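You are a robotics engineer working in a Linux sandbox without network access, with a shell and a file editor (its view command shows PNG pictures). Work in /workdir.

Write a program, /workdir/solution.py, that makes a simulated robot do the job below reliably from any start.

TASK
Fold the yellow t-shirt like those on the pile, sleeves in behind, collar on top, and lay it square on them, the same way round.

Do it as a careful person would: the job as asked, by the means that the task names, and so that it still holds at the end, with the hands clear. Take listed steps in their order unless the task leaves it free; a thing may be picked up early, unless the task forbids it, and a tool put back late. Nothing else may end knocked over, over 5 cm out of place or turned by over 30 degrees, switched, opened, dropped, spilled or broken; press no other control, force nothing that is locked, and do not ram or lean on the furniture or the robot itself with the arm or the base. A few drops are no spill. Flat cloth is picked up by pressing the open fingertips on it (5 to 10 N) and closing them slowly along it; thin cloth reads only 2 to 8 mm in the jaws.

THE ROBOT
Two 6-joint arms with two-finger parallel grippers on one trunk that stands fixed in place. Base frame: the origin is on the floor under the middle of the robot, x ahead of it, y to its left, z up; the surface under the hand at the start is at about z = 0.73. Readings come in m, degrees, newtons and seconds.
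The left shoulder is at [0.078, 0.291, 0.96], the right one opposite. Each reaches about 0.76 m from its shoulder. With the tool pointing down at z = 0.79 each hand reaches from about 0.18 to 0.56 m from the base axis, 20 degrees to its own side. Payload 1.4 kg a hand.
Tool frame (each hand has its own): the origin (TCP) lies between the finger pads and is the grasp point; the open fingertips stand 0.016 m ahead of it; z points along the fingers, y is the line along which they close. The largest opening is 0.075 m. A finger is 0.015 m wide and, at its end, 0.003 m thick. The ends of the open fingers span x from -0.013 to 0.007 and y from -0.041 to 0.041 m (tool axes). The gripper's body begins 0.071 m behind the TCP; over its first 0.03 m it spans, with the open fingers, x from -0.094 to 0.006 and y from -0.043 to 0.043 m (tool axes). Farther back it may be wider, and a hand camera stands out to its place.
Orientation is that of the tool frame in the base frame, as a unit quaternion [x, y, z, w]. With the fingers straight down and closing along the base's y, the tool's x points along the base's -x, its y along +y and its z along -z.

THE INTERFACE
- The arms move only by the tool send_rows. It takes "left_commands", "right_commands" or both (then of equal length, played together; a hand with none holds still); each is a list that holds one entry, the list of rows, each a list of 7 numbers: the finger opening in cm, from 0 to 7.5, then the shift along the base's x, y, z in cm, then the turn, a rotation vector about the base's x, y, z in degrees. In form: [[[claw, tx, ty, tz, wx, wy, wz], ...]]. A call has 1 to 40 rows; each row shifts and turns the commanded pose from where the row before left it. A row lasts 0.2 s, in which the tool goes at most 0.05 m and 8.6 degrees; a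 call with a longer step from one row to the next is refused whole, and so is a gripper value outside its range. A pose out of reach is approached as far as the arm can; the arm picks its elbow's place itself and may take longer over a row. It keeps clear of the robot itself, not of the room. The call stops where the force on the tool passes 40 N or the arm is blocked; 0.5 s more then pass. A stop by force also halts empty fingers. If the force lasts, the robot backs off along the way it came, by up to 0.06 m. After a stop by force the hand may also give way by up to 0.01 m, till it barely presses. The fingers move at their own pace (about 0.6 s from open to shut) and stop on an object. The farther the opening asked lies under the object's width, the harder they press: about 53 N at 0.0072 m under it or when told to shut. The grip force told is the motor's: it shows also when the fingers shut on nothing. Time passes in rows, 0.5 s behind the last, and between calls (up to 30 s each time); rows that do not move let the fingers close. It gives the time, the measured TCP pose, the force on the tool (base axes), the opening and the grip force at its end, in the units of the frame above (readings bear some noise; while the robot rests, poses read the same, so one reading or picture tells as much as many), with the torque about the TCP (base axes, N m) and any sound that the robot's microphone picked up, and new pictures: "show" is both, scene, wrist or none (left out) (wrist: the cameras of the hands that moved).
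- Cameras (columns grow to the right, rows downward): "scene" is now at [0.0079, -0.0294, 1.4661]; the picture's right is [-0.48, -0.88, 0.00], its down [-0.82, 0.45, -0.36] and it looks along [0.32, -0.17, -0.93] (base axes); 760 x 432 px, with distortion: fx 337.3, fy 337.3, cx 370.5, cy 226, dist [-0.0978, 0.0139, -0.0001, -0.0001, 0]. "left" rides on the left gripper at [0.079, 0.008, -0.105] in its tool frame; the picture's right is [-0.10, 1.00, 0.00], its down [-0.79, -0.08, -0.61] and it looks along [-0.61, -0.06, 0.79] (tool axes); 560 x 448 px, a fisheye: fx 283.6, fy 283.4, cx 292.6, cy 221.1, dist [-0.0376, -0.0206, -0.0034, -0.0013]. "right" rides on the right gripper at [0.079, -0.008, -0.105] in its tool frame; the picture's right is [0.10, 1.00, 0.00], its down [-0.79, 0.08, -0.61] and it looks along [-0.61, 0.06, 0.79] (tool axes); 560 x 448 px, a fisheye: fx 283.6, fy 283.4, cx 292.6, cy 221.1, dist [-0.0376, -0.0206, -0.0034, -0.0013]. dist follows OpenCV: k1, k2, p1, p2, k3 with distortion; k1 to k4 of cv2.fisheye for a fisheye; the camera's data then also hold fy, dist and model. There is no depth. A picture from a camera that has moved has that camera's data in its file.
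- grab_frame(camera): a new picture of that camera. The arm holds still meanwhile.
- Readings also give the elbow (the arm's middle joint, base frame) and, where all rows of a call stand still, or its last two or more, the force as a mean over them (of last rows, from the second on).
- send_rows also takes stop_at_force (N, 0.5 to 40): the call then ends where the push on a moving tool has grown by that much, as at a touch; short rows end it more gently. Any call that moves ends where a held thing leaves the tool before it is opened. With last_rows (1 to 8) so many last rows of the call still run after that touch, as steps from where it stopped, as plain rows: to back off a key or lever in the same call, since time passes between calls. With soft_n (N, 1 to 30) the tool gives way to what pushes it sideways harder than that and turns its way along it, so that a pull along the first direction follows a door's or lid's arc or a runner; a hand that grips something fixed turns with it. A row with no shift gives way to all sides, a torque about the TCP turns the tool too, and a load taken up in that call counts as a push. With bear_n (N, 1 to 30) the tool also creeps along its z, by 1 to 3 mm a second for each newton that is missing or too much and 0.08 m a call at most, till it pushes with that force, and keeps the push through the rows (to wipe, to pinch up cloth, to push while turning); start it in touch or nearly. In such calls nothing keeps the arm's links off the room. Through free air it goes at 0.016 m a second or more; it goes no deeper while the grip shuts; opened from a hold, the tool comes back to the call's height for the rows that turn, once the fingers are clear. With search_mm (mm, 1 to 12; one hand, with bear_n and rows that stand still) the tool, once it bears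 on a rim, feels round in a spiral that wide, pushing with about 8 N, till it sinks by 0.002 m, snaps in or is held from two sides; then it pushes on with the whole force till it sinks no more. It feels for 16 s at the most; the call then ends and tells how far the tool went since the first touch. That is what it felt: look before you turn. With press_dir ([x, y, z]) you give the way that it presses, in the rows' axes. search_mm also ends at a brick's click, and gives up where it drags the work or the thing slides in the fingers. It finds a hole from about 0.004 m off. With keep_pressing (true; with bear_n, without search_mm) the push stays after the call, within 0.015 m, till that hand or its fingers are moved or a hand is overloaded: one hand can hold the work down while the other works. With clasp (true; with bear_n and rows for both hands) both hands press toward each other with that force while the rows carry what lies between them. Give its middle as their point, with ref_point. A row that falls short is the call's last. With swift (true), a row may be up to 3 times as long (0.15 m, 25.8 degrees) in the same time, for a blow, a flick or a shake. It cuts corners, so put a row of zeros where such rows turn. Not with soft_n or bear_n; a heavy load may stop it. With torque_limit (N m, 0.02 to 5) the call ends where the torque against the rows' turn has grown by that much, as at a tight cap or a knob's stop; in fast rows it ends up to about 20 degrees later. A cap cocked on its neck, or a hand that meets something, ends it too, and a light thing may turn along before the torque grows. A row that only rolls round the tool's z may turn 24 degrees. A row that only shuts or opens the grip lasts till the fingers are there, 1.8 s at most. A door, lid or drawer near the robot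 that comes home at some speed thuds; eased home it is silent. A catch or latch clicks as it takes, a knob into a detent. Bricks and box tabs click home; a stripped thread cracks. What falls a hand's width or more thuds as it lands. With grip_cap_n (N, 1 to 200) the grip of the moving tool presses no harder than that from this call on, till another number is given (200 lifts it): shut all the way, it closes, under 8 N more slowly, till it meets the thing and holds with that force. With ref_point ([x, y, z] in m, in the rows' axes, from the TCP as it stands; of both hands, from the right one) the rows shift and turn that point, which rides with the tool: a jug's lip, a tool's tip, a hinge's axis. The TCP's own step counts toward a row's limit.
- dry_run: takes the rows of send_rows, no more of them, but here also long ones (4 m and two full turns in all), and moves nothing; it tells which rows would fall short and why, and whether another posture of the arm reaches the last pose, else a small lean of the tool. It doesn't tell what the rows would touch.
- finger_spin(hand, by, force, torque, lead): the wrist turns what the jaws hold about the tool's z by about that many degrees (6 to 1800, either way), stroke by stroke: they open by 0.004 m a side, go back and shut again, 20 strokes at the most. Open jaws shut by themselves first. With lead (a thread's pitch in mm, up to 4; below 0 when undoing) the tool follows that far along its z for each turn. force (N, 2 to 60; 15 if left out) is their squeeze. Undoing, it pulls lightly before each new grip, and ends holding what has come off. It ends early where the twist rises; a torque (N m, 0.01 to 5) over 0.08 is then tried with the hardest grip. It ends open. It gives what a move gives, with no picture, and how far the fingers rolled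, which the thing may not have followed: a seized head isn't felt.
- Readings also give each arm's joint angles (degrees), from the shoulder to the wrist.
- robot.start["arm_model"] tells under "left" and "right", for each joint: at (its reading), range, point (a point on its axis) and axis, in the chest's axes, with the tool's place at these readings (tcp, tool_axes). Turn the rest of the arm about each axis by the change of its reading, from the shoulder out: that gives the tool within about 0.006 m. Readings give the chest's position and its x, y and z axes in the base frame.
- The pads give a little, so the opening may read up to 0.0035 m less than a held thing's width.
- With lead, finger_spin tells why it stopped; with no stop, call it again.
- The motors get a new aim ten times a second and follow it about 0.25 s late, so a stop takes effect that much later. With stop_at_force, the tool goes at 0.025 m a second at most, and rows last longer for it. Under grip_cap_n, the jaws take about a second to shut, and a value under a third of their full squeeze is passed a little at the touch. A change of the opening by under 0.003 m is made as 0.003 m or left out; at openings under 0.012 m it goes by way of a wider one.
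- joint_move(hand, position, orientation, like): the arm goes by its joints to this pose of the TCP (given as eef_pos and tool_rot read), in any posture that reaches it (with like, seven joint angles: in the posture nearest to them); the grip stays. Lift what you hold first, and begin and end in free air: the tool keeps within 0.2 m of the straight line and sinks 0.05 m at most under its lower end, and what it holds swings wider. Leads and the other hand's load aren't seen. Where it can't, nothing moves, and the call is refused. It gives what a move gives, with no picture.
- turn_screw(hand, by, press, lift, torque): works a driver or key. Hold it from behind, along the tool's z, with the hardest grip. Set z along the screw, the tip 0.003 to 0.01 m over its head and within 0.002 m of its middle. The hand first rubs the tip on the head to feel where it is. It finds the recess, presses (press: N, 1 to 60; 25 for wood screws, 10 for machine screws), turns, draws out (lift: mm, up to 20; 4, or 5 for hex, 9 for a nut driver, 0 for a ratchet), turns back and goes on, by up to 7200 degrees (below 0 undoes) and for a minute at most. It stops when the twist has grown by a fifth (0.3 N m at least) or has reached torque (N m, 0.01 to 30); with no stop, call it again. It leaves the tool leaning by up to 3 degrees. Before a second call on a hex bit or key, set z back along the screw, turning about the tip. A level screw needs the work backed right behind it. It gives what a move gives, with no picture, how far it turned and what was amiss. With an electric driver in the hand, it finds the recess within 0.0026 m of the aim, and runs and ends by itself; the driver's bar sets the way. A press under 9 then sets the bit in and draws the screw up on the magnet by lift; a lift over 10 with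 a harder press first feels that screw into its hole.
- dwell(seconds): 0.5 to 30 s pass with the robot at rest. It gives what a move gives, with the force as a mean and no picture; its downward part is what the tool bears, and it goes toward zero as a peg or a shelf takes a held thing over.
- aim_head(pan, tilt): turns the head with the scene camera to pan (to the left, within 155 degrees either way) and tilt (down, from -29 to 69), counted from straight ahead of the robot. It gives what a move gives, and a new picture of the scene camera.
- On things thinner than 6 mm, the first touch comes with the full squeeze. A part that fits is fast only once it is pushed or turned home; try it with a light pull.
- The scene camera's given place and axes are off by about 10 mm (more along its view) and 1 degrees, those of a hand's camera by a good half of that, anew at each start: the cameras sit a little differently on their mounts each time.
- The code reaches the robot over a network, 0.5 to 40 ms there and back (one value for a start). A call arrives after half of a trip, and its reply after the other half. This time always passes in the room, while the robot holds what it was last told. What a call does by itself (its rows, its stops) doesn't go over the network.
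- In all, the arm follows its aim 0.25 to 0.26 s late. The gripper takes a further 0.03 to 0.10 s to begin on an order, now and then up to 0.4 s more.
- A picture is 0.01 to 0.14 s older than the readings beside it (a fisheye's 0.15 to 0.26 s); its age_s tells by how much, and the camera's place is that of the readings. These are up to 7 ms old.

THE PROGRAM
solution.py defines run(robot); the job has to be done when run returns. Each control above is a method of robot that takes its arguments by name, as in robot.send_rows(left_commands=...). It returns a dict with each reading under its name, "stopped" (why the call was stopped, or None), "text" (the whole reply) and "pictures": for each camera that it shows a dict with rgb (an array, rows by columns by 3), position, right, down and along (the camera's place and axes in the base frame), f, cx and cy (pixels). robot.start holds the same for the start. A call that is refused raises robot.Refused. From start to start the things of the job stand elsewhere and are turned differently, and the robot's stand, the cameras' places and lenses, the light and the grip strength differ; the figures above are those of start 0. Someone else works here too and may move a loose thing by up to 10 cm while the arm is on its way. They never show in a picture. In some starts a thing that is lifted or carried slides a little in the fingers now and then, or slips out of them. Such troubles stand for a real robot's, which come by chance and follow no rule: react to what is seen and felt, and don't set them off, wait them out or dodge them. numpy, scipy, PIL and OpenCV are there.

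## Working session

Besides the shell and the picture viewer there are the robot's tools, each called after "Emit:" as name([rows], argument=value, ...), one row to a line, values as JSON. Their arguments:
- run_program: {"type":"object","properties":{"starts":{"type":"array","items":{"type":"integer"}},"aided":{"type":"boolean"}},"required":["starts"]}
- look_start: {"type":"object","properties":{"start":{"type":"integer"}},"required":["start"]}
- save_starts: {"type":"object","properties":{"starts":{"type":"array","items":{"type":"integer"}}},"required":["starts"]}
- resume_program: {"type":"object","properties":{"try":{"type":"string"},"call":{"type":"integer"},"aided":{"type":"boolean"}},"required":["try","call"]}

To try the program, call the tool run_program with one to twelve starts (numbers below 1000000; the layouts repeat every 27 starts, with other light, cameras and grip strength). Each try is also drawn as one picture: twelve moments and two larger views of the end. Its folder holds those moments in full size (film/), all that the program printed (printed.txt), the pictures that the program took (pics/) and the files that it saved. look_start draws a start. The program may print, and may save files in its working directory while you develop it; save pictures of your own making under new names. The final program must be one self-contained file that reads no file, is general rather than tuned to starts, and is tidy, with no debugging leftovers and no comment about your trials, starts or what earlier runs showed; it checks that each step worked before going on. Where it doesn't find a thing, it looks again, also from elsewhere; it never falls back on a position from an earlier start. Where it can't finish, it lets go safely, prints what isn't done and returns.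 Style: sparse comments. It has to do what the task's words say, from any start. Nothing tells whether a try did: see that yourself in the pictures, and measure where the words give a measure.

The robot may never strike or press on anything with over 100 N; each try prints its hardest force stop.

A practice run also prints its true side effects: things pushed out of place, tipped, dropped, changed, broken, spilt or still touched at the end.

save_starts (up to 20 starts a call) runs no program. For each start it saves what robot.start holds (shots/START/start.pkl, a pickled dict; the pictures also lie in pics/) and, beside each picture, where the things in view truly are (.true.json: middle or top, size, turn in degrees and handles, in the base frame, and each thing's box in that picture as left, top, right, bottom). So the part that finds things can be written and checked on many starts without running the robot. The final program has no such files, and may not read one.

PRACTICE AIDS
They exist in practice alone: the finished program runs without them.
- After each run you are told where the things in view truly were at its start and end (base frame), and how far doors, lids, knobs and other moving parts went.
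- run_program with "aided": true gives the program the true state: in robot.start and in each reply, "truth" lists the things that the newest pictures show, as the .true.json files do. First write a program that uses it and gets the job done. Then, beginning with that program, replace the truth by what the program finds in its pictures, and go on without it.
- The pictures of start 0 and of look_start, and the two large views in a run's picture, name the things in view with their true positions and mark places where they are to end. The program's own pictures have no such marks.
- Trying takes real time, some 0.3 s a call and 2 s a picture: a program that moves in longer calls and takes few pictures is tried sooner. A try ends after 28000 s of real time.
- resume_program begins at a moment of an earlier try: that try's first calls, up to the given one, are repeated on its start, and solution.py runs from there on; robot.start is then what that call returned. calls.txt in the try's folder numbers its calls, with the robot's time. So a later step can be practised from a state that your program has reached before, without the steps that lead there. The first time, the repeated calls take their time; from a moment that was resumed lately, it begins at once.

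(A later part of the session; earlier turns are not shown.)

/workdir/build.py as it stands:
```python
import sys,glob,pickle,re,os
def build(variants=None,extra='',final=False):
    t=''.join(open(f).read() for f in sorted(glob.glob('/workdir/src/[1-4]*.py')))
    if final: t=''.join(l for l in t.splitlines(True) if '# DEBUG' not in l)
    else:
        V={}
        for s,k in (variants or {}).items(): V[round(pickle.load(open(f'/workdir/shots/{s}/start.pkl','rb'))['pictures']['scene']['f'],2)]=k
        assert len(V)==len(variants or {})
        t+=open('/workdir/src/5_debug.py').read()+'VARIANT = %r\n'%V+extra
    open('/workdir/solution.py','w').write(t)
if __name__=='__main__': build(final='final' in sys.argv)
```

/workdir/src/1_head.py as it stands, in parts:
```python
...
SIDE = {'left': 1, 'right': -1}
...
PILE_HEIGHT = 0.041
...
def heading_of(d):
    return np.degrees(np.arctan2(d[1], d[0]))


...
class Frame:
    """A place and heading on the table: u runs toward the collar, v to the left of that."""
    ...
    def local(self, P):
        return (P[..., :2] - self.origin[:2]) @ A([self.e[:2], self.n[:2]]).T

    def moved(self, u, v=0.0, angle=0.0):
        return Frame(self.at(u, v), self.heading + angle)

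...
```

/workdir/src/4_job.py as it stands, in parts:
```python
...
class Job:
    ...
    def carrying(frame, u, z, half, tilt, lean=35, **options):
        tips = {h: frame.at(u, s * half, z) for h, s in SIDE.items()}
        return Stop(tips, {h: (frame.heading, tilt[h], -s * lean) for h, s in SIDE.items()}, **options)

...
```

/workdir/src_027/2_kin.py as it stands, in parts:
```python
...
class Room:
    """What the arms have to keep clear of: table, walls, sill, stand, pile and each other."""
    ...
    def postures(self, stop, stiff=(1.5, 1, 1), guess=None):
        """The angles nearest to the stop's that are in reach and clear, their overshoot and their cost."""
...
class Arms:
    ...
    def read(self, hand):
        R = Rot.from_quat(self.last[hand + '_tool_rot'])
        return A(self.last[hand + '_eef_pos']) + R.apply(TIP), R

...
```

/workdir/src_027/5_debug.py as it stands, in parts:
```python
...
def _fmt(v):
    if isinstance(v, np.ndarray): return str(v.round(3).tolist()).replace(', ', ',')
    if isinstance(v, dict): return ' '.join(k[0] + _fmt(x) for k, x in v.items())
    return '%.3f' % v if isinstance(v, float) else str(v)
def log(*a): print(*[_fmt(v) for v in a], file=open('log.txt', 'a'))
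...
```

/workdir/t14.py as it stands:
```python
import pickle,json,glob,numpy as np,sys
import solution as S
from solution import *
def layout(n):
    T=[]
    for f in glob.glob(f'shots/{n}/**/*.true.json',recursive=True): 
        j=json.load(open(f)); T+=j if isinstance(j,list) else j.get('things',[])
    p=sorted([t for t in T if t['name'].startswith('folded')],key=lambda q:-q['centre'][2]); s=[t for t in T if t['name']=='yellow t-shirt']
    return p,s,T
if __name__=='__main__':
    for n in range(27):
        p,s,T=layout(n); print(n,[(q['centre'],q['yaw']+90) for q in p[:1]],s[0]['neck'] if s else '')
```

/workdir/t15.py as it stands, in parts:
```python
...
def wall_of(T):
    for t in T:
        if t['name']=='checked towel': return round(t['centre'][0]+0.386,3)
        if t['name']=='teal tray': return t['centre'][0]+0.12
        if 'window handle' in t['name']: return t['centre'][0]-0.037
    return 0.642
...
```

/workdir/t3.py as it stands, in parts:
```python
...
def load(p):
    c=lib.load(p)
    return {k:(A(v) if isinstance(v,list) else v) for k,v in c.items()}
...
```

View /workdir/runs/029_start28/film.png

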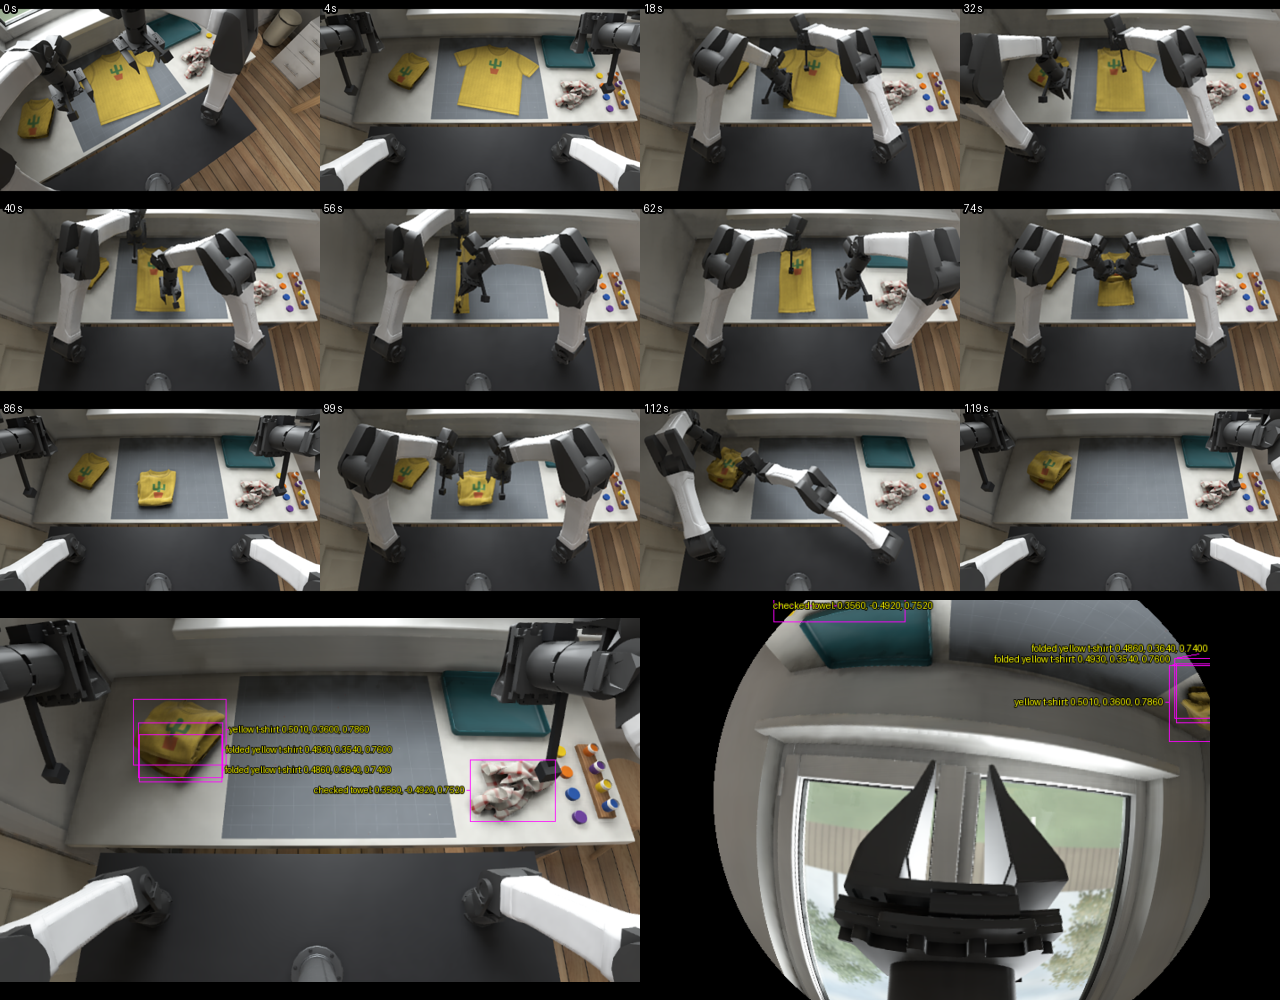

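```bash
cd /workdir && cat > fl.py <<'E'
import sys,glob,json,re,numpy as np,solution as S
run=sys.argv[1]
for s in sys.argv[2].split(','):
    P=sorted(glob.glob(f'runs/{run}_start{s}/p*look_fold_side_scene.json')); L=open(f'runs/{run}_start{s}/log.txt').read()
    sides=re.findall(r'#side (-?1) \w+ \[([\d.]+),([-\d.]+),0.73\] ([-\d.]+) \[([\d.]+),([-\d.]+),0.73\] ([-\d.]+) n([\d.]+) f([\d.]+)',L); out=s.rjust(3)+' %2s n%s f%s'%(sides[0][0],sides[-1][7][2:],sides[-1][8][2:])
    for p in (P[0],P[-1]):
        t=[t for t in json.load(open(p))['truth'] if t['name']=='yellow t-shirt'][0]; c=np.array(t['corners']); n=np.array(t['neck']); own=np.array(t['own_corners'])
        if p==P[-1]:
            c=c[np.argsort(c[:,0])]; m=c[:2].mean(0); F=S.Frame(m,S.heading_of(c[2:].mean(0)-m))
        else:
            k=1 if sides[0][0]=='1' else 0; h=own[k]; a=S.heading_of(n-h)-(1 if k else -1)*np.degrees(np.arctan2(0.1505,0.384)); F=S.Frame(n,a).moved(-0.384)
        o=np.round(F.local(own)*1000).astype(int)
        out+=' | hem L%4d,%4d R%4d,%4d slv L%4d,%4d R%4d,%4d h%d'%(*o[0],*o[1],*o[3],*o[2],1000*(t['top_z']-0.73))
    c=np.round(F.local(c)*1000).astype(int); print(out,'w',abs(c[0,1]-c[1,1]),abs(c[2,1]-c[3,1]),'nk',*np.round(F.local(n)*1000).astype(int))
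E
python3 fl.py 029 27,28,29,33,39,42,44,49,51,36,35,46; python3 fl.py 027 18,7,20,5,14,4,21,13
```

```text
 27  1 n055 f342 | hem L   6,  28 R   3,-149 slv L 287, -14 R 310,-229 h21 | hem L   1,  21 R  14,   3 slv L 276,  -5 R 310,  31 h32 w 144 170 nk 371 0
 28  1 n028 f350 | hem L   7,  38 R   2,-150 slv L 306, -40 R 309,-231 h22 | hem L  -1,  44 R  -1, -22 slv L 294, -35 R 266, -69 h26 w 176 166 nk 373 -11
 29 -1 n030 f350 | hem L   1, 150 R   3, -24 slv L 308, 230 R 296,  15 h18 | hem L  -4,  26 R   0, -27 slv L 291, -22 R 288,   7 h24 w 170 162 nk 374 0
 33 -1 n065 f349 | hem L   5, 149 R  17, -35 slv L 313, 229 R 309,  21 h30 | hem L  -3,  14 R   7, -52 slv L 280,  28 R 290,  17 h31 w 140 178 nk 370 14
 39 -1 n047 f335 | hem L   5, 148 R   7, -21 slv L 312, 227 R 300,  34 h24 | hem L  -4,  42 R   0, -33 slv L 284, -17 R 288,  21 h24 w 180 172 nk 374 0
 42 -1 n028 f350 | hem L   3, 149 R  10, -26 slv L 310, 231 R 307,  45 h22 | hem L   1,  22 R   2, -32 slv L 300, -30 R 295,  34 h32 w 164 156 nk 377 10
 44 -1 n028 f350 | hem L  14, 145 R  25, -24 slv L 312, 225 R 305,   9 h26 | hem L  14, -14 R  15, -13 slv L 301,  31 R 292,   3 h32 w 134 174 nk 378 16
 49  1 n028 f346 | hem L   3,  37 R   3,-149 slv L 306, -19 R 310,-230 h24 | hem L  -4,  26 R  15,   4 slv L 292, -29 R 297, -27 h28 w 146 164 nk 371 -11
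 51 -1 n028 f350 | hem L   5, 148 R  14, -21 slv L 313, 231 R 298,  28 h24 | hem L  -2,  18 R   2, -22 slv L 296,  -4 R 291,  29 h27 w 156 155 nk 372 5
 36  1 n028 f338 | hem L   2,  42 R   3,-149 slv L 298, -23 R 310,-231 h31 | hem L  -6,  37 R   2, -18 slv L 288, -21 R 292,   5 h26 w 166 172 nk 368 -6
 35 -1 n049 f340 | hem L   2, 150 R   9, -18 slv L 308, 230 R 307,  22 h19 | hem L  -5,  16 R   3, -21 slv L 291, -27 R 298,  20 h24 w 156 170 nk 375 11
 46 -1 n044 f339 | hem L   5, 149 R  38,  22 slv L 312, 232 R 313,  35 h27 | hem L  -4,  10 R  38, -35 slv L 284,  -3 R 300,  27 h37 w 158 182 nk 368 5
 18  1 n028 f346 | hem L   3,  26 R   4,-149 slv L 276, -21 R 311,-232 h21 | hem L  -3,  33 R   4, -32 slv L 265,  -6 R 305,  43 h24 w 166 170 nk 376 1
  7  1 n028 f350 | hem L   5,  43 R   3,-149 slv L 294, -45 R 310,-230 h23 | hem L  -8,  34 R   9, -20 slv L 288,  13 R 297,   3 h30 w 152 168 nk 368 2
 20  1 n044 f336 | hem L   2,  33 R   4,-149 slv L 282, -40 R 311,-232 h22 | hem L  -5,  34 R  24,  -7 slv L 272, -33 R 303,  29 h27 w 158 160 nk 371 -4
  5  1 n034 f350 | hem L   5,  38 R   6,-148 slv L 294, -23 R 306,-229 h24 | hem L  -4,  43 R  -3, -28 slv L 284, -19 R 300,  25 h27 w 174 160 nk 371 -8
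 14  1 n054 f350 | hem L   7,  20 R   2,-150 slv L 303, -12 R 308,-231 h26 | hem L   0,  18 R  13,  -4 slv L 296, -11 R 300,  14 h25 w 148 176 nk 374 -3
  4  1 n053 f335 | hem L  13,  18 R   2,-150 slv L 291, -48 R 308,-228 h21 | hem L  -1,  30 R   3, -15 slv L 292, -46 R 297,  -5 h25 w 168 168 nk 372 -1
 21  1 n044 f336 | hem L   7,  36 R   5,-149 slv L 297, -30 R 313,-231 h21 | hem L  -4,  48 R   4, -27 slv L 287, -35 R 290,   9 h25 w 176 168 nk 374 -11
 13  1 n054 f350 | hem L   5,  36 R   3,-149 slv L 302, -39 R 311,-231 h24 | hem L  -3,  38 R   3,  -5 slv L 295, -38 R 304,  29 h26 w 164 156 nk 375 -6
```

```bash
cd /workdir && cat > rt.py <<'E'
import sys,re
for run,S in (a.split(':') for a in sys.argv[1:]):
  for s in S.split(','):
    L=open(f'runs/{run}_start{s}/log.txt').read(); out=s.rjust(3)
    lens=re.search(r'#lens (.*)',L)[1]
    for tag,nx in (('#strip','pinch'),('#packet','gather')):
        T=L[L.index(tag):].split('\n'); loc=[l for l in T if 'locate' in l][:2]; i=T.index(loc[1]); g=[l for l in T[i:] if l.startswith(nx)][0]; stop='!' if T[T.index(g)+1].startswith('    !') else ' '
        for h,l in zip('lr',loc):
            m=re.search(r'\| %s \S+ \S+ (\S+) \(.*?\) e(\S+) Fz (\S+) g (\S+)'%h,g)
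            out+=' |%s rot%-10s z%3s e%-3s F%2s g%-7s'%(h,re.search(r'rot (\S+)',l)[1],re.search(r' d \[.*?,.*?,(.*?)\]',l)[1],m[2].split(',')[2][:-1],m[3],m[4])
        out+=stop
    print(out)
E
python3 rt.py 029:27,28,29,33,39,42,44,49,51,36,35,46 027:16,5,21,18,4,13
```

```text
 27 |l rot[-3,0,2]   z  3 e-4  F 6 g6.5/23  |r rot[-2,1,-1]  z  3 e4   F 9 g4.0/11   |l rot[-6,-6,0]  z  4 e4   F-0 g47.7/0  |r rot[-3,-4,1]  z -3 e10  F 3 g48.0/0 !
 28 |l rot[1,1,2]    z  2 e2   F 8 g8.4/30  |r rot[-1,1,2]   z  4 e2   F 8 g7.0/26   |l rot[1,-2,0]   z  0 e4   F 6 g8.6/16  |r rot[-2,-1,1]  z -1 e8   F 5 g7.4/11  
 29 |l rot[2,2,0]    z  1 e2   F10 g7.0/26  |r rot[-3,2,-3]  z  3 e4   F 8 g6.4/14   |l rot[1,-1,2]   z  1 e6   F 6 g7.0/10  |r rot[0,1,-2]   z  0 e10  F 6 g7.0/15  
 33 |l rot[4,-1,-1]  z  1 e5   F11 g7.1/19  |r rot[-3,0,-1]  z  1 e4   F10 g7.8/22   |l rot[3,-1,0]   z -1 e9   F 8 g6.9/52  |r rot[-4,0,-3]  z -2 e7   F 7 g6.9/14  
 39 |l rot[-1,-1,-1] z  4 e-2  F 6 g7.0/23  |r rot[-2,0,1]   z  3 e2   F 9 g7.5/17   |l rot[0,-2,0]   z  1 e0   F 4 g7.3/7   |r rot[-2,-2,0]  z  0 e6   F 4 g7.7/18  
 42 |l rot[0,2,2]    z  3 e2   F 8 g7.9/23  |r rot[1,0,-3]   z  5 e-1  F 7 g7.0/23   |l rot[2,-1,2]   z  1 e3   F 4 g7.4/7   |r rot[2,-5,-3]  z  3 e1   F 4 g6.7/7   
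 44 |l rot[2,-2,-3]  z  1 e-1  F 6 g6.4/22  |r rot[-4,2,1]   z -2 e7   F 5 g2.9/5    |l rot[-1,-2,-2] z -1 e6   F 2 g5.4/51  |r rot[-6,0,2]   z -3 e16  F 4 g4.5/12  
 49 |l rot[1,2,0]    z  2 e3   F10 g7.5/24  |r rot[-3,1,1]   z  2 e0   F 8 g6.7/22   |l rot[-1,1,0]   z -2 e2   F 5 g7.2/10  |r rot[0,-5,-1]  z  0 e-1  F 5 g3.5/55  
 51 |l rot[2,0,0]    z  2 e2   F 8 g6.8/21  |r rot[-1,1,-1]  z  2 e3   F 8 g7.2/20   |l rot[2,-1,-2]  z  0 e4   F-1 g43.7/0  |r rot[0,1,-3]   z -1 e12  F 0 g44.1/0 !
 36 |l rot[2,1,-2]   z  1 e3   F 9 g7.3/19  |r rot[-3,0,-2]  z  4 e-1  F 8 g7.0/24   |l rot[0,1,-2]   z  0 e8   F 6 g6.2/34  |r rot[2,-4,-2]  z  3 e1   F 3 g5.7/54  
 35 |l rot[2,-2,0]   z  0 e-1  F 8 g8.1/30  |r rot[-3,5,-6]  z  0 e2   F 9 g3.8/9    |l rot[-1,-1,-1] z  1 e0   F 1 g32.1/0  |r rot[1,0,-6]   z  1 e5   F 1 g30.2/0 !
 46 |l rot[-4,-1,-3] z  5 e-6  F 6 g6.2/17  |r rot[-3,1,1]   z  3 e4   F 8 g5.3/9    |l rot[-6,-3,-3] z  2 e0   F 0 g3.7/56  |r rot[-7,-4,2]  z -4 e9   F 0 g3.6/56 !
 16 |l rot[4,-1,0]   z  0 e2   F 8 g7.7/16  |r rot[-2,-1,0]  z  1 e0   F 8 g7.8/24   |l rot[2,0,-1]   z -1 e11  F 7 g8.7/25  |r rot[-2,-1,-1] z  1 e4   F 5 g7.7/53  
  5 |l rot[-2,1,0]   z  6 e-3  F 6 g7.6/12  |r rot[0,0,3]    z  4 e-1  F 8 g7.6/13   |l rot[-1,-1,2]  z  2 e0   F 4 g6.4/13  |r rot[0,-2,0]   z  1 e2   F 4 g7.2/15  
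 21 |l rot[1,1,-1]   z  4 e2   F10 g8.5/13  |r rot[0,0,1]    z  3 e-1  F 9 g7.1/16   |l rot[0,-1,-1]  z -1 e6   F 6 g8.5/16  |r rot[-1,-3,-2] z  1 e-1  F 4 g7.1/7   
 18 |l rot[0,0,0]    z  5 e-2  F 6 g7.5/14  |r rot[-1,2,-3]  z  3 e2   F 9 g4.6/59   |l rot[-1,-4,1]  z  1 e0   F 3 g7.0/11  |r rot[3,-4,-2]  z  1 e3   F 4 g5.3/10  
  4 |l rot[4,-1,-2]  z  1 e3   F 9 g6.8/20  |r rot[-1,4,-5]  z  2 e1   F 9 g6.5/22   |l rot[3,-1,-1]  z -1 e11  F 9 g9.0/57  |r rot[1,-1,-6]  z  1 e1   F 4 g6.5/14  
 13 |l rot[0,-1,0]   z  3 e-3  F11 g3.1/54  |r rot[-4,1,0]   z -1 e4   F14 g5.0/54   |l rot[1,-2,1]   z  2 e1   F 5 g7.2/12  |r rot[-4,0,-1]  z -1 e9   F 6 g8.8/22  
```

```bash
cd /workdir && grep -h "    !" runs/028_*/log.txt runs/029_*/log.txt | sed 's/row [0-9]*/row N/' | cut -c1-200 | sort | uniq -c | sort -rn | head; grep -h -A1 "^gather" runs/029_start{27,49,51}/log.txt | grep -v "^--\|locate" | cut -c1-175 | head -32; grep -n "stopped" runs/029_start51/calls.txt | cut -c1-600; sed -n 1,3p runs/029_start51/calls.txt | cut -c1-300
```

```text
     35     ! stopped in row N (right hand): the force on the tool passed its limit at 40 N (the readings are from after the stop); the commanded pose is now the measured one
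     10     ! stopped in row N (left hand): the force on the tool passed its limit at 40 N (the readings are from after the stop); the commanded pose is now the measured one
      1     ! stopped in row N (right hand): the force on the tool passed its limit at 47 N (the readings are from after the stop); the commanded pose is now the measured one
      1     ! stopped in row N (right hand): the force on the tool passed its limit at 41 N (the readings are from after the stop); the commanded pose is now the measured one
      1     ! left hand out of reach, approached as far as the arm can: row N (row 2: the arm is stretched; short by 0.008 m and 0.0 degrees)
gather           r1043 t134.9 | l 0.326 0.095 0.789 (7 16 -12) e[2,-1,5] Fz 1 g 55.8/0 | r 0.357 -0.055 0.783 (7 48 11) e[-1,-2,-1] Fz 2 g 56.1/0
gather           r1060 t138.0 | l 0.323 0.100 0.739 (7 15 -12) e[-6,21,4] Fz -0 g 47.7/0 | r 0.355 -0.048 0.746 (6 49 11) e[4,-24,10] Fz 3 g 48.0/0
    ! stopped in row 8 (right hand): the force on the tool passed its limit at 40 N (the readings are from after the stop); the commanded pose is now the measured one
gather           r1081 t139.6 | l 0.326 0.101 0.781 (6 16 -9) e[0,-1,-2] Fz -0 g 55.5/0 | r 0.351 -0.049 0.776 (7 48 9) e[-2,-2,-6] Fz -2 g 56.1/0
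gather           r1093 t141.1 | l 0.328 0.100 0.744 (7 15 -8) e[-1,21,9] Fz -2 g 55.5/0 | r 0.352 -0.047 0.745 (7 48 9) e[2,-23,10] Fz 1 g 56.1/0
    ! stopped in row 5 (right hand): the force on the tool passed its limit at 40 N (the readings are from after the stop); the commanded pose is now the measured one
gather           r1110 t142.6 | l 0.325 0.103 0.781 (7 16 -6) e[-1,0,0] Fz -1 g 55.8/0 | r 0.352 -0.050 0.777 (7 48 6) e[-1,-2,-4] Fz -3 g 56.4/0
gather           r1155 t147.1 | l 0.336 0.075 0.747 (6 18 -24) e[7,-5,12] Fz 2 g 7.4/7 | r 0.358 -0.017 0.748 (8 51 25) e[8,7,13] Fz 2 g 2.8/49
gather           r1169 t148.7 | r 0.351 -0.049 0.778 (6 48 8) e[-2,-2,-4] Fz -2 g 55.8/0
gather           r1181 t150.3 | r 0.353 -0.047 0.744 (6 48 8) e[3,-22,9] Fz 2 g 56.1/0
    ! stopped in row 6 (right hand): the force on the tool passed its limit at 40 N (the readings are from after the stop); the commanded pose is now the measured one
gather           r1194 t151.8 | r 0.351 -0.051 0.775 (7 48 5) e[-2,-4,-5] Fz -2 g 55.8/0
  #AGAIN the fingers do not take the folded shirt
gather           r1227 t167.0 | l 0.330 0.098 0.796 (8 18 -12) e[5,-6,12] Fz 1 g 56.4/0 | r 0.355 -0.050 0.785 (9 49 11) e[-2,-4,1] Fz 2 g 56.1/0
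gather           r1234 t169.2 | l 0.326 0.094 0.753 (8 17 -11) e[-3,21,18] Fz -1 g 56.4/0 | r 0.353 -0.038 0.747 (9 49 11) e[1,-26,11] Fz 4 g 56.1/0
    ! stopped in row 5 (right hand): the force on the tool passed its limit at 40 N (the readings are from after the stop); the commanded pose is now the measured one
gather           r1248 t170.7 | l 0.323 0.096 0.784 (8 16 -9) e[-2,0,2] Fz -2 g 56.4/0 | r 0.355 -0.036 0.779 (9 49 9) e[-1,-1,-4] Fz -3 g 56.1/0
gather           r1262 t173.1 | l 0.328 0.091 0.745 (8 16 -12) e[-1,17,10] Fz -0 g 40.3/0 | r 0.357 -0.036 0.745 (8 50 9) e[4,-24,10] Fz 1 g 47.4/0
    ! stopped in row 10 (right hand): the force on the tool passed its limit at 40 N (the readings are from after the stop); the commanded pose is now the measured one
gather           r1273 t174.6 | l 0.323 0.097 0.777 (8 16 -5) e[-2,1,-4] Fz -1 g 56.4/0 | r 0.353 -0.037 0.778 (8 49 7) e[-3,-2,-3] Fz -2 g 56.4/0
gather           r1307 t179.1 | l 0.336 0.069 0.743 (8 18 -24) e[8,-5,8] Fz 1 g 6.8/36 | r 0.362 -0.005 0.748 (10 52 25) e[10,7,13] Fz 2 g 4.0/53
gather           r1318 t180.6 | r 0.354 -0.037 0.776 (9 48 8) e[-2,-2,-6] Fz -2 g 55.8/0
gather           r1340 t183.7 | r 0.359 -0.032 0.746 (8 51 14) e[7,-21,10] Fz 3 g 27.6/0
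    ! stopped in row 13 (right hand): the force on the tool passed its limit at 40 N (the readings are from after the stop); the commanded pose is now the measured one
gather           r1352 t185.4 | r 0.355 -0.037 0.772 (9 48 5) e[-1,-2,-9] Fz -2 g 55.8/0
  #AGAIN the fingers do not take the folded shirt
gather           r1385 t200.3 | l 0.325 0.103 0.789 (12 17 -12) e[5,0,5] Fz 2 g 56.1/0 | r 0.363 -0.034 0.786 (13 49 12) e[-1,-1,2] Fz 2 g 56.4/0
gather           r1396 t203.4 | l 0.323 0.091 0.742 (13 16 -11) e[-4,24,6] Fz -1 g 48.0/0 | r 0.360 -0.029 0.747 (13 50 11) e[5,-26,11] Fz 4 g 52.4/0
    ! stopped in row 8 (right hand): the force on the tool passed its limit at 40 N (the readings are from after the stop); the commanded pose is now the measured one
gather           r1406 t204.9 | l 0.319 0.092 0.777 (13 16 -8) e[-2,3,-5] Fz -2 g 56.1/0 | r 0.359 -0.028 0.778 (13 48 9) e[-2,-2,-4] Fz -2 g 55.5/0
gather           r1413 t206.4 | l 0.321 0.091 0.747 (13 16 -9) e[-6,24,12] Fz -2 g 56.1/0 | r 0.358 -0.027 0.746 (13 49 9) e[3,-23,11] Fz 3 g 55.5/0
    ! stopped in row 5 (right hand): the force on the tool passed its limit at 40 N (the readings are from after the stop); the commanded pose is now the measured one
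1 1.2 s aim_head
2 3.1 s send_rows
3 7.4 s send_rows
```

```bash
cd /workdir && cat b2.py | head -50; for d in runs/028_*; do echo $d; grep -v "^variant" $d/log.txt | grep "#\|!" | sed 's/the force on the tool.*//; s/stopped in //' | cut -c1-60 | tr -s ' ' | tr '\n' ';' | cut -c1-900; echo; done; grep -h -A1 "^gather" runs/029_start{49,35}/log.txt | grep -v "^--\|locate" | sed 's/the force on the tool.*//' | cut -c1-150 | head -14
```

```text
from build import build
build(extra='''
def run(robot):
    j=Job(robot); j.survey(); j.calibrate(); arms=j.arms
    view=j.view(0.003); shirt=view.flat_shirt(j.find(view))[0]; heading=shirt.heading
    edges={h:shirt.at(0.165,s*0.15) for h,s in SIDE.items()}; wide=0.056
    def stop(hands, gap, press=0.0, z=0.0, out=0.0, **options):
        lean = np.interp(gap, [0.015, wide], [30, 12])
        inward, up = 0.04 - out - gap / 2 * np.cos(np.radians(lean)), 0.003 + z + gap / 2 * np.sin(np.radians(lean))
        tips = {h: edges[h] - unit(heading + 90) * SIDE[h] * inward + UP * up for h in hands}
        return Stop(tips, {h: (heading, tilt, -lean * SIDE[h]) for h in hands}, 100 * gap if gap > 0.01 else 0, press, **options)
    for tilt,press in ((29,3),(29,1),(36,3),(36,1),(20,5),(29,5)):
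        ok=arms.go([stop(SIDE,wide,z=0.03), stop(SIDE, wide, rows=3), stop(SIDE, wide, press, rows=2)]+[stop(SIDE, gap, press) for gap in np.linspace(wide, 0.016, 11)[1:]] + [stop(SIDE, 0.01, press)])
        note('T',tilt,press,ok,str(arms.last['stopped'])[:30],[round(arms.last[h+'_wrist_force'][2]) for h in SIDE],[round(arms.gap(h)*1000,1) for h in SIDE])
        arms.go([stop(SIDE,wide,z=0.01,rows=4)])
    arms.go([stop(SIDE,wide,z=0.08)])
''')
runs/028_start15
 #lens l[0.001,0.0,0.005] r[-0.009,0.0,0.018]; ! row 18 (left hand): ; #T 29 3 False row 18 (left hand): [0, 1] [17.6, 20.2]; #T 29 1 True None [3, 1] [3.4, 0.0]; ! row 13 (left hand): ; #T 36 3 False row 13 (left hand): [2, 1] [32.0, 28.4]; #T 36 1 True None [3, 2] [2.5, 2.0]; ! row 17 (left hand): ; #T 20 5 False row 17 (left hand): [2, 0] [20.2, 14.8]; ! row 15 (right hand): ; #T 29 5 False row 15 (right hand) [3, 2] [23.6, 23.9];

runs/028_start16
 #lens l[-0.0,-0.003,0.001] r[0.013,0.013,-0.006]; ! row 20 (left hand): ; #T 29 3 False row 20 (left hand): [1, 1] [1.9, 2.7]; #T 29 1 True None [4, 3] [2.7, 2.6]; ! row 12 (left hand): ; #T 36 3 False row 12 (left hand): [0, 3] [32.0, 31.5]; #T 36 1 True None [4, 2] [2.6, 2.6]; ! row 15 (left hand): ; #T 20 5 False row 15 (left hand): [1, 2] [28.4, 23.5]; ! row 14 (left hand): ; #T 29 5 False row 14 (left hand): [2, 1] [32.1, 28.2];

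runs/028_start17
 #lens l[0.001,0.003,0.006] r[0.0,0.0,0.004]; #T 29 3 True None [3, 8] [3.1, 3.1]; ! row 12 (right hand): ; #T 29 1 False row 12 (right hand) [0, 3] [32.6, 31.5]; #T 36 3 True None [4, 8] [1.8, 2.2]; ! row 17 (right hand): ; #T 36 1 False row 17 (right hand) [1, 2] [1.5, 2.6]; #T 20 5 True None [2, 20] [0.0, 0.0]; ! row 18 (left hand): ; #T 29 5 False row 18 (left hand): [6, 9] [15.6, 0.0];

runs/028_start18
 #lens l[0.007,-0.003,0.003] r[-0.002,-0.002,0.008]; ! row 16 (right hand): ; #T 29 3 False row 16 (right hand) [2, 0] [27.8, 31.6]; #T 29 1 True None [1, 3] [0.0, 2.9]; #T 36 3 True None [2, 5] [2.9, 1.3]; #T 36 1 True None [2, 2] [2.2, 2.1]; #T 20 5 True None [3, 4] [3.0, 1.6]; ! row 12 (right hand): ; #T 29 5 False row 12 (right hand) [2, 2] [36.4, 36.2];

runs/028_start2
 #lens l[0.001,0.006,0.007] r[0.002,0.003,0.006]; ! row 17 (right hand): ; #T 29 3 False row 17 (right hand) [4, 2] [23.4, 24.0]; ! row 15 (left hand): ; #T 29 1 False row 15 (left hand): [2, 3] [24.1, 20.0]; ! row 6 (right hand): ; #T 36 3 False row 6 (right hand): [-2, 1] [56.0, 55.5]; ! row 12 (right hand): ; #T 36 1 False row 12 (right hand) [0, 2] [32.1, 31.8]; #T 20 5 True None [5, 7] [1.0, 2.5]; ! row 14 (right hand): ; #T 29 5 False row 14 (right hand) [1, 3] [28.3, 31.6];

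runs/028_start7
 #lens l[0.002,0.001,-0.002] r[-0.007,0.009,0.013]; #T 29 3 True None [2, 3] [1.1, 2.6]; #T 29 1 True None [2, 1] [0.0, 2.1]; #T 36 3 True None [3, 2] [2.6, 0.0]; #T 36 1 True None [1, 2] [0.0, 1.6]; ! row 17 (left hand): ; #T 20 5 False row 17 (left hand): [1, 1] [13.6, 15.8]; ! row 15 (right hand): ; #T 29 5 False row 15 (right hand) [0, 1] [23.5, 23.8];

gather           r1055 t131.1 | l 0.421 0.080 0.785 (5 11 -12) e[-2,1,1] Fz 1 g 56.3/0 | r 0.420 -0.099 0.787 (6 43 12) e[-1,1,3] Fz 2 g 55.7/0
gather           r1101 t136.0 | l 0.416 0.030 0.738 (5 12 -29) e[1,3,2] Fz 5 g 7.2/10 | r 0.414 -0.071 0.734 (5 43 29) e[-2,-4,-1] Fz 5 g 3.5/55
gather           r1120 t137.6 | r 0.411 -0.090 0.778 (5 42 14) e[-7,0,-7] Fz -2 g 55.7/0
gather           r1154 t140.9 | r 0.413 -0.089 0.737 (4 42 23) e[-3,-22,1] Fz 3 g 23.8/0
    ! stopped in row 14 (right hand): 
gather           r1166 t142.5 | r 0.415 -0.092 0.778 (5 42 11) e[-3,-2,-5] Fz -2 g 55.7/0
gather           r1196 t146.5 | r 0.415 -0.068 0.735 (6 43 28) e[-1,-1,0] Fz 3 g 3.5/55
gather           r1207 t148.0 | r 0.415 -0.090 0.778 (5 42 13) e[-3,0,-6] Fz -2 g 56.0/0
gather           r1227 t151.3 | r 0.414 -0.087 0.736 (4 42 21) e[-2,-20,1] Fz 2 g 24.4/0
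    ! stopped in row 14 (right hand): 
gather           r1240 t152.9 | r 0.415 -0.092 0.775 (5 42 10) e[-3,-2,-8] Fz -1 g 56.0/0
  #AGAIN the fingers do not take the folded shirt
gather           r1279 t167.8 | l 0.412 0.050 0.797 (8 12 -13) e[3,1,13] Fz 1 g 56.0/0 | r 0.425 -0.095 0.788 (9 43 12) e[2,1,4] Fz 2 g 56.3/0
gather           r1303 t172.4 | l 0.413 0.021 0.741 (8 12 -25) e[0,6,6] Fz 0 g 14.8/2 | r 0.415 -0.077 0.736 (8 42 23) e[-1,-12,0] Fz -0 g 14.8/0
```

```bash
cd /workdir && for s in 27 49 51 44 39 33 29 35 46; do echo "== $s"; grep -h "#effort\|#pile \[\|^push_pile\|posture push" runs/029_start$s/log.txt | sed 's/ r[0-9]* t/ t/; s/ Fz.*//' | cut -c1-150 | head -$([ $s = 51 ] && echo 14 || echo 7) ; grep -h "#truth" runs/029_start$s/log.txt | sed 's/.*pile //' | uniq | tr '\n' ' '; echo; done 2>&1 | tr -s ' '
```

```text
== 27
 #effort [[2153.944,610.947,382.526],[0.0,0.025,0.04]]
 #pile [0.48,0.366,0.73] 14.981 [0.477,0.326,0.73] 5.381
push_pile t100.9 | l 0.486 0.500 0.797 (104 3 -2) e[2,0,7]
push_pile t104.2 | l 0.497 0.405 0.740 (103 -25 -9) e[-1,5,7]
push_pile t106.2 | l 0.492 0.443 0.880 (95 -10 0) e[-3,3,0]
 #effort [[1640.943,801.834,615.82,518.752],[0.0,0.025,0.04,0.055]]
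 #pile [0.492,0.327,0.73] 18.224 [0.492,0.272,0.73] 6.224
[([0.483, 0.358], 16.0), ([0.475, 0.364], 13.0)] [([0.495, 0.318], 18.0), ([0.487, 0.323], 15.0)] [([0.516, 0.259], 22.0), ([0.509, 0.262], 20.0)] [([0.521, 0.243], 18.0), ([0.514, 0.249], 16.0)] 
== 49
 #effort [[1096.797,678.724],[0.0,0.025]]
 #pile [0.496,0.278,0.73] 33.282 [0.503,0.254,0.73] 27.282
push_pile t112.0 | l 0.460 0.394 0.793 (123 -11 0) e[-2,4,3]
push_pile t115.0 | l 0.503 0.361 0.735 (118 -12 0) e[-4,5,-3]
push_pile t116.8 | l 0.483 0.389 0.867 (117 -11 1) e[-6,-2,-13]
 #effort [[975.654],[0.0]]
 #pile [0.506,0.263,0.73] 31.485 [0.506,0.263,0.73] 31.485
[([0.511, 0.274], 32.0), ([0.501, 0.273], 30.0)] [([0.52, 0.259], 31.0), ([0.511, 0.259], 28.0)] 
== 51
 #effort [[408752.413,257231.453,183269.0,121948.132,73341.112,37514.887,13658.381,2388.641,729.963,442.271],[0.0,0.025,0.04,0.055,0.07,0.085,0.1,0.1
 #pile [0.545,0.465,0.73] -0.005 [0.5,0.327,0.73] -0.005
 posture push_pile l[0.574,0.595,0.79] l[85.0,36.0,-15.0] bad 0.005 sill
push_pile t93.8 | l 0.583 0.579 0.799 (84 36 -14) e[2,1,9]
push_pile t99.4 | l 0.543 0.428 0.743 (97 -28 -9) e[8,11,11]
push_pile t101.5 | l 0.534 0.455 0.868 (89 14 -1) e[-2,-1,-12]
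 #effort [[9816.267,1146.828,714.35,847.303,480.492,432.022],[0.0,0.025,0.04,0.055,0.07,0.085]]
 #pile [0.534,0.332,0.73] 16.258 [0.531,0.247,0.73] 4.258
push_pile t111.2 | l 0.537 0.464 0.794 (107 -14 -2) e[0,-2,4]
push_pile t115.2 | l 0.570 0.352 0.750 (107 -36 -11) e[4,7,14]
push_pile t117.9 | l 0.560 0.386 0.870 (94 7 -5) e[-3,1,-10]
 #effort [[1914.306],[0.0]]
 #pile [0.556,0.255,0.73] 19.508 [0.556,0.255,0.73] 19.508
push_pile t159.8 | l 0.574 0.121 0.784 (-73 31 14) e[0,1,-6]
[([0.551, 0.469], 2.0), ([0.545, 0.473], 0.0)] [([0.543, 0.331], 18.0), ([0.54, 0.343], 14.0)] [([0.567, 0.253], 21.0), ([0.564, 0.262], 18.0)] [([0.571, 0.239], 18.0), ([0.569, 0.25], 15.0)] [([0.583, 0.445], -12.0), ([0.567, 0.411], -24.0)] 
== 44
 #effort [[224924.366,113086.782,64392.52,29434.527,8208.861,622.35,260.683],[0.0,0.025,0.04,0.055,0.07,0.085,0.1]]
 #pile [0.499,0.485,0.73] -12.370 [0.448,0.399,0.73] -12.370
push_pile t127.4 | l 0.547 0.579 0.800 (76 27 0) e[1,-2,10]
push_pile t131.7 | l 0.496 0.462 0.740 (77 -8 0) e[8,8,8]
push_pile t133.5 | l 0.491 0.495 0.868 (77 7 0) e[-6,2,-12]
 #effort [[279.111],[0.0]]
 #pile [0.452,0.389,0.73] -7.477 [0.452,0.389,0.73] -7.477
[([0.493, 0.47], -10.0), ([0.486, 0.476], -13.0)] [([0.448, 0.374], -7.0), ([0.443, 0.38], -9.0)] [([0.439, 0.352], -11.0), ([0.435, 0.36], -13.0)] [([0.471, 0.446], -13.0), ([0.464, 0.449], -14.0)] 
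== 39
 #effort [[137499.833,57465.08,26075.775,7112.395,419.995],[0.0,0.025,0.04,0.055,0.07]]
 #pile [0.417,0.513,0.73] -23.274 [0.371,0.46,0.73] -23.274
push_pile t93.2 | l 0.487 0.610 0.786 (66 32 -2) e[-2,3,-4]
push_pile t96.7 | l 0.433 0.519 0.751 (66 -4 -1) e[5,7,7]
push_pile t98.5 | l 0.443 0.543 0.868 (66 1 0) e[0,-5,-12]
 #effort [[277.549],[0.0]]
 #pile [0.382,0.448,0.73] -17.272 [0.382,0.448,0.73] -17.272
[([0.413, 0.509], -20.0), ([0.405, 0.515], -23.0)] [([0.377, 0.44], -16.0), ([0.376, 0.45], -19.0)] [([0.374, 0.428], -19.0), ([0.372, 0.439], -23.0)] [([0.397, 0.488], -18.0), ([0.394, 0.489], -20.0)] 
== 33
 #effort [[17845.914,568.879,307.699],[0.0,0.025,0.04]]
 #pile [0.394,0.433,0.73] 4.864 [0.385,0.394,0.73] 0.000
push_pile t89.6 | l 0.427 0.561 0.798 (94 7 0) e[3,2,8]
push_pile t92.9 | l 0.439 0.526 0.735 (91 -9 -1) e[2,18,3]
push_pile t95.0 | l 0.435 0.544 0.874 (89 -3 0) e[-1,-3,-6]
 #effort [[572.291],[0.0]]
 #pile [0.396,0.401,0.73] 2.550 [0.396,0.401,0.73] 2.550
[([0.408, 0.45], 6.0), ([0.402, 0.456], 3.0)] [([0.41, 0.419], 4.0), ([0.404, 0.423], 1.0)] [([0.406, 0.403], -1.0), ([0.401, 0.41], -3.0)] [([0.397, 0.439], 5.0), ([0.393, 0.443], 3.0)] 
== 29
 #effort [[2382.051,258.003],[0.0,0.025]]
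 #pile [0.358,0.433,0.73] 4.743 [0.353,0.409,0.73] 0.000
push_pile t89.5 | l 0.372 0.563 0.797 (94 8 0) e[0,1,7]
push_pile t92.5 | l 0.374 0.519 0.736 (90 -10 0) e[-2,7,2]
push_pile t94.2 | l 0.374 0.549 0.874 (89 0 0) e[-2,-3,-6]
 #effort [[325.494],[0.0]]
 #pile [0.36,0.405,0.73] 3.767 [0.36,0.405,0.73] 3.767
[([0.348, 0.448], 7.0), ([0.342, 0.455], 4.0)] [([0.35, 0.42], 6.0), ([0.344, 0.425], 3.0)] [([0.349, 0.44], 10.0), ([0.342, 0.444], 8.0)] 
== 35
 #effort [[737.849,321.542],[0.0,0.025]]
 #pile [0.398,0.381,0.73] 22.089 [0.399,0.356,0.73] 16.089
push_pile t93.9 | l 0.379 0.511 0.795 (111 6 0) e[4,1,5]
push_pile t96.9 | l 0.397 0.455 0.737 (106 -10 0) e[-1,6,2]
push_pile t98.7 | l 0.388 0.486 0.872 (106 -2 0) e[1,-2,-8]
 #effort [[529.095],[0.0]]
 #pile [0.406,0.357,0.73] 21.508 [0.406,0.357,0.73] 21.508
[([0.388, 0.383], 23.0), ([0.38, 0.389], 20.0)] [([0.398, 0.359], 22.0), ([0.39, 0.365], 20.0)] 
== 46
 #effort [[575.058,218.118],[0.0,0.025]]
 #pile [0.47,0.351,0.73] 7.562 [0.465,0.326,0.73] 1.562
push_pile t98.6 | l 0.470 0.495 0.796 (97 3 0) e[2,0,6]
push_pile t101.7 | l 0.485 0.417 0.739 (96 -18 -5) e[0,6,5]
push_pile t103.5 | l 0.482 0.451 0.874 (92 -7 0) e[-2,0,-6]
 #effort [[422.042],[0.0]]
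 #pile [0.471,0.329,0.73] 8.878 [0.471,0.329,0.73] 8.878
[([0.468, 0.353], 6.0), ([0.462, 0.359], 4.0)] [([0.47, 0.329], 8.0), ([0.463, 0.336], 6.0)] [([0.476, 0.302], -5.0), ([0.463, 0.332], 4.0)] 
```

```bash
cd /workdir && cat > t18.py <<'E'
from t15 import *
S.note=lambda *a:None
def eff(P,w,dr):
    room=Room({h:np.array(dr) for h in SIDE},w,P); out=[]
    for u,z in ((0.0,0.1),(-0.045,0.025)):
        a,o,c=room.postures(Job.carrying(P,u,PILE_HEIGHT+z,0.055,dict.fromkeys(SIDE,15)),(3,1.0,0.8)); out.append((c,{h:(v-[P.heading,0,0]).round().astype(int) for h,v in a.items()}))
    return max(o[0] for o in out),out
def f(n):
    p,s,T=layout(n); P=Frame(p[0]['centre'],p[0]['yaw']+90); w=wall_of(T); out='%2d (%.3f %.3f) %d w%.3f'%(n,*P.origin[:2],P.heading,w)
    e0,o=eff(P,w,[0.005,0,0]); out+=' e%d '%e0
    for d in np.arange(0,0.26,0.02):
        e,o=eff(P.moved(0,-d),w,[0.005,0,0])
        if e<420: break
    return out+'d %.2f e%d '%(d,e)+' | '.join(S._fmt(q[1]) for q in o) if e0>120 else out
print(*Pool(2).map(f,range(27)),sep='\n')
E
python3 t18.py
```

```text
 0 (0.483 0.358) 16 w0.642 e590 d 0.12 e399 l[0,15,-35] r[-1,42,27] | l[0,15,-35] r[-2,23,41]
 1 (0.499 0.364) -27 w0.743 e298 d 0.00 e298 l[1,28,-24] r[0,17,58] | l[0,19,-28] r[0,16,56]
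 2 (0.348 0.448) 7 w0.692 e382 d 0.00 e382 l[0,15,-30] r[-1,29,64] | l[0,9,-30] r[0,21,57]
 3 (0.376 0.347) 5 w0.642 e27 
 4 (0.351 0.290) 8 w0.642 e19 
 5 (0.356 0.284) -13 w0.693 e32 
 6 (0.408 0.450) 6 w0.643 e1315 d 0.04 e351 l[0,15,-33] r[-1,30,62] | l[0,15,-33] r[-1,24,53]
 7 (0.512 0.317) -14 w0.742 e176 d 0.00 e176 l[1,26,-44] r[0,20,51] | l[0,15,-35] r[0,18,43]
 8 (0.388 0.383) 23 w0.642 e345 d 0.00 e345 l[0,15,-35] r[-1,35,56] | l[0,15,-35] r[-1,26,46]
 9 (0.529 0.250) 16 w0.692 e271 d 0.00 e271 l[0,15,-35] r[-1,37,44] | l[0,15,-35] r[-1,24,42]
10 (0.394 0.407) -6 w0.642 e150 d 0.00 e150 l[0,15,-33] r[0,21,55] | l[0,14,-30] r[0,19,49]
11 (0.422 0.313) 15 w0.692 e82 
12 (0.414 0.509) -20 w0.642 e118131 d 0.08 e256 l[0,19,-27] r[0,16,61] | l[0,13,-30] r[1,8,61]
13 (0.394 0.434) -31 w0.692 e544 d 0.02 e388 l[0,19,-24] r[0,12,56] | l[0,16,-32] r[1,-5,58]
14 (0.381 0.391) -25 w0.692 e102 
15 (0.364 0.475) 2 w0.742 e1775 d 0.04 e282 l[0,15,-31] r[-1,25,61] | l[0,15,-30] r[-1,22,53]
16 (0.321 0.321) 8 w0.692 e109 
17 (0.493 0.470) -10 w0.742 e92828 d 0.10 e208 l[0,17,-33] r[-1,23,58] | l[0,15,-34] r[0,20,51]
18 (0.346 0.380) 16 w0.693 e111 
19 (0.468 0.353) 6 w0.642 e253 d 0.00 e253 l[0,15,-35] r[-1,29,56] | l[0,15,-35] r[-1,23,47]
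20 (0.316 0.335) 11 w0.642 e106 
21 (0.376 0.265) 27 w0.642 e21 
22 (0.511 0.274) 32 w0.742 e623 d 0.24 e1824 l[0,15,-35] r[0,61,-12] | l[0,15,-35] r[-3,51,44]
23 (0.396 0.335) -2 w0.642 e12 
24 (0.551 0.469) 2 w0.692 e254604 d 0.18 e368 l[1,24,-35] r[-1,32,58] | l[0,16,-35] r[-1,25,48]
25 (0.331 0.464) -12 w0.642 e9865 d 0.10 e294 l[0,15,-34] r[0,8,37] | l[0,10,-31] r[0,-8,37]
26 (0.273 0.429) 7 w0.642 e2268 d 0.08 e358 l[0,15,-31] r[0,15,35] | l[0,4,-24] r[-4,-3,33]
```

```bash
cd /workdir && cat > rz.py <<'E'
import re,glob,numpy as np
D={}
for f in glob.glob('runs/02[679]_*/log.txt'):
    loc={}; stage=None
    L=open(f).read().split('\n')
    for i,l in enumerate(L):
        if '#side ' in l: stage='side'
        if '#strip' in l: stage='half'
        if '#packet' in l: stage='gather'
        m=re.search(r'locate (\w) change \S+ d \[(.*?)\] rot \[(.*?)\] k (\S+)',l)
        if m: loc[m[1]]=(eval(m[2]),eval(m[3]),float(m[4]))
        if l.startswith(('pinch','gather')) and not L[i+1].startswith('    !'):
            for h,x,e,F,g in re.findall(r'\| (\w) (\S+) \S+ \S+ \(.*?\) e(\S+) Fz (\S+) g ([\d.]+)/',l):
                if h in loc and float(g)<12 and loc[h][2]>0.7:
                    d,r,k=loc.pop(h); s=1 if h=='l' else -1
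                    D.setdefault(stage+('far' if stage=='side' and float(x)>0.42 else ''),[]).append((eval(e)[2],d[2],r[0]*s,r[1],float(F)))
for k,v in D.items():
    v=np.array(v,float); out='%s n%d e %.1f±%.1f F %.1f±%.1f z %.1f±%.1f'%(k,len(v),v[:,0].mean(),v[:,0].std(),v[:,4].mean(),v[:,4].std(),v[:,1].mean(),v[:,1].std())
    for cols in ([1],[1,2,3]):
        X=np.c_[np.ones(len(v)),v[:,cols]]; c=np.linalg.lstsq(X,v[:,0],rcond=None)[0]; out+=' | %s res %.1f'%(c.round(2),(v[:,0]-X@c).std())
    print(out)
E
python3 rz.py
```

```text
sidefar n69 e 0.2±5.1 F 8.4±1.3 z 1.4±4.4 | [ 1.48 -0.87] res 3.4 | [ 2.12 -0.41  0.18  1.31] res 2.3
side n76 e 1.7±1.9 F 7.4±1.3 z 0.1±0.6 | [1.7  0.31] res 1.9 | [ 1.36 -0.07  0.23 -0.81] res 1.6
half n64 e 0.9±3.2 F 8.3±1.8 z 2.4±2.1 | [ 3.66 -1.14] res 2.2 | [ 0.54 -0.29  0.79  0.59] res 1.5
gather n75 e 5.7±4.3 F 4.0±1.9 z 0.2±1.7 | [ 5.85 -1.16] res 3.8 | [ 5.93 -1.02  0.09  0.09] res 3.7
```

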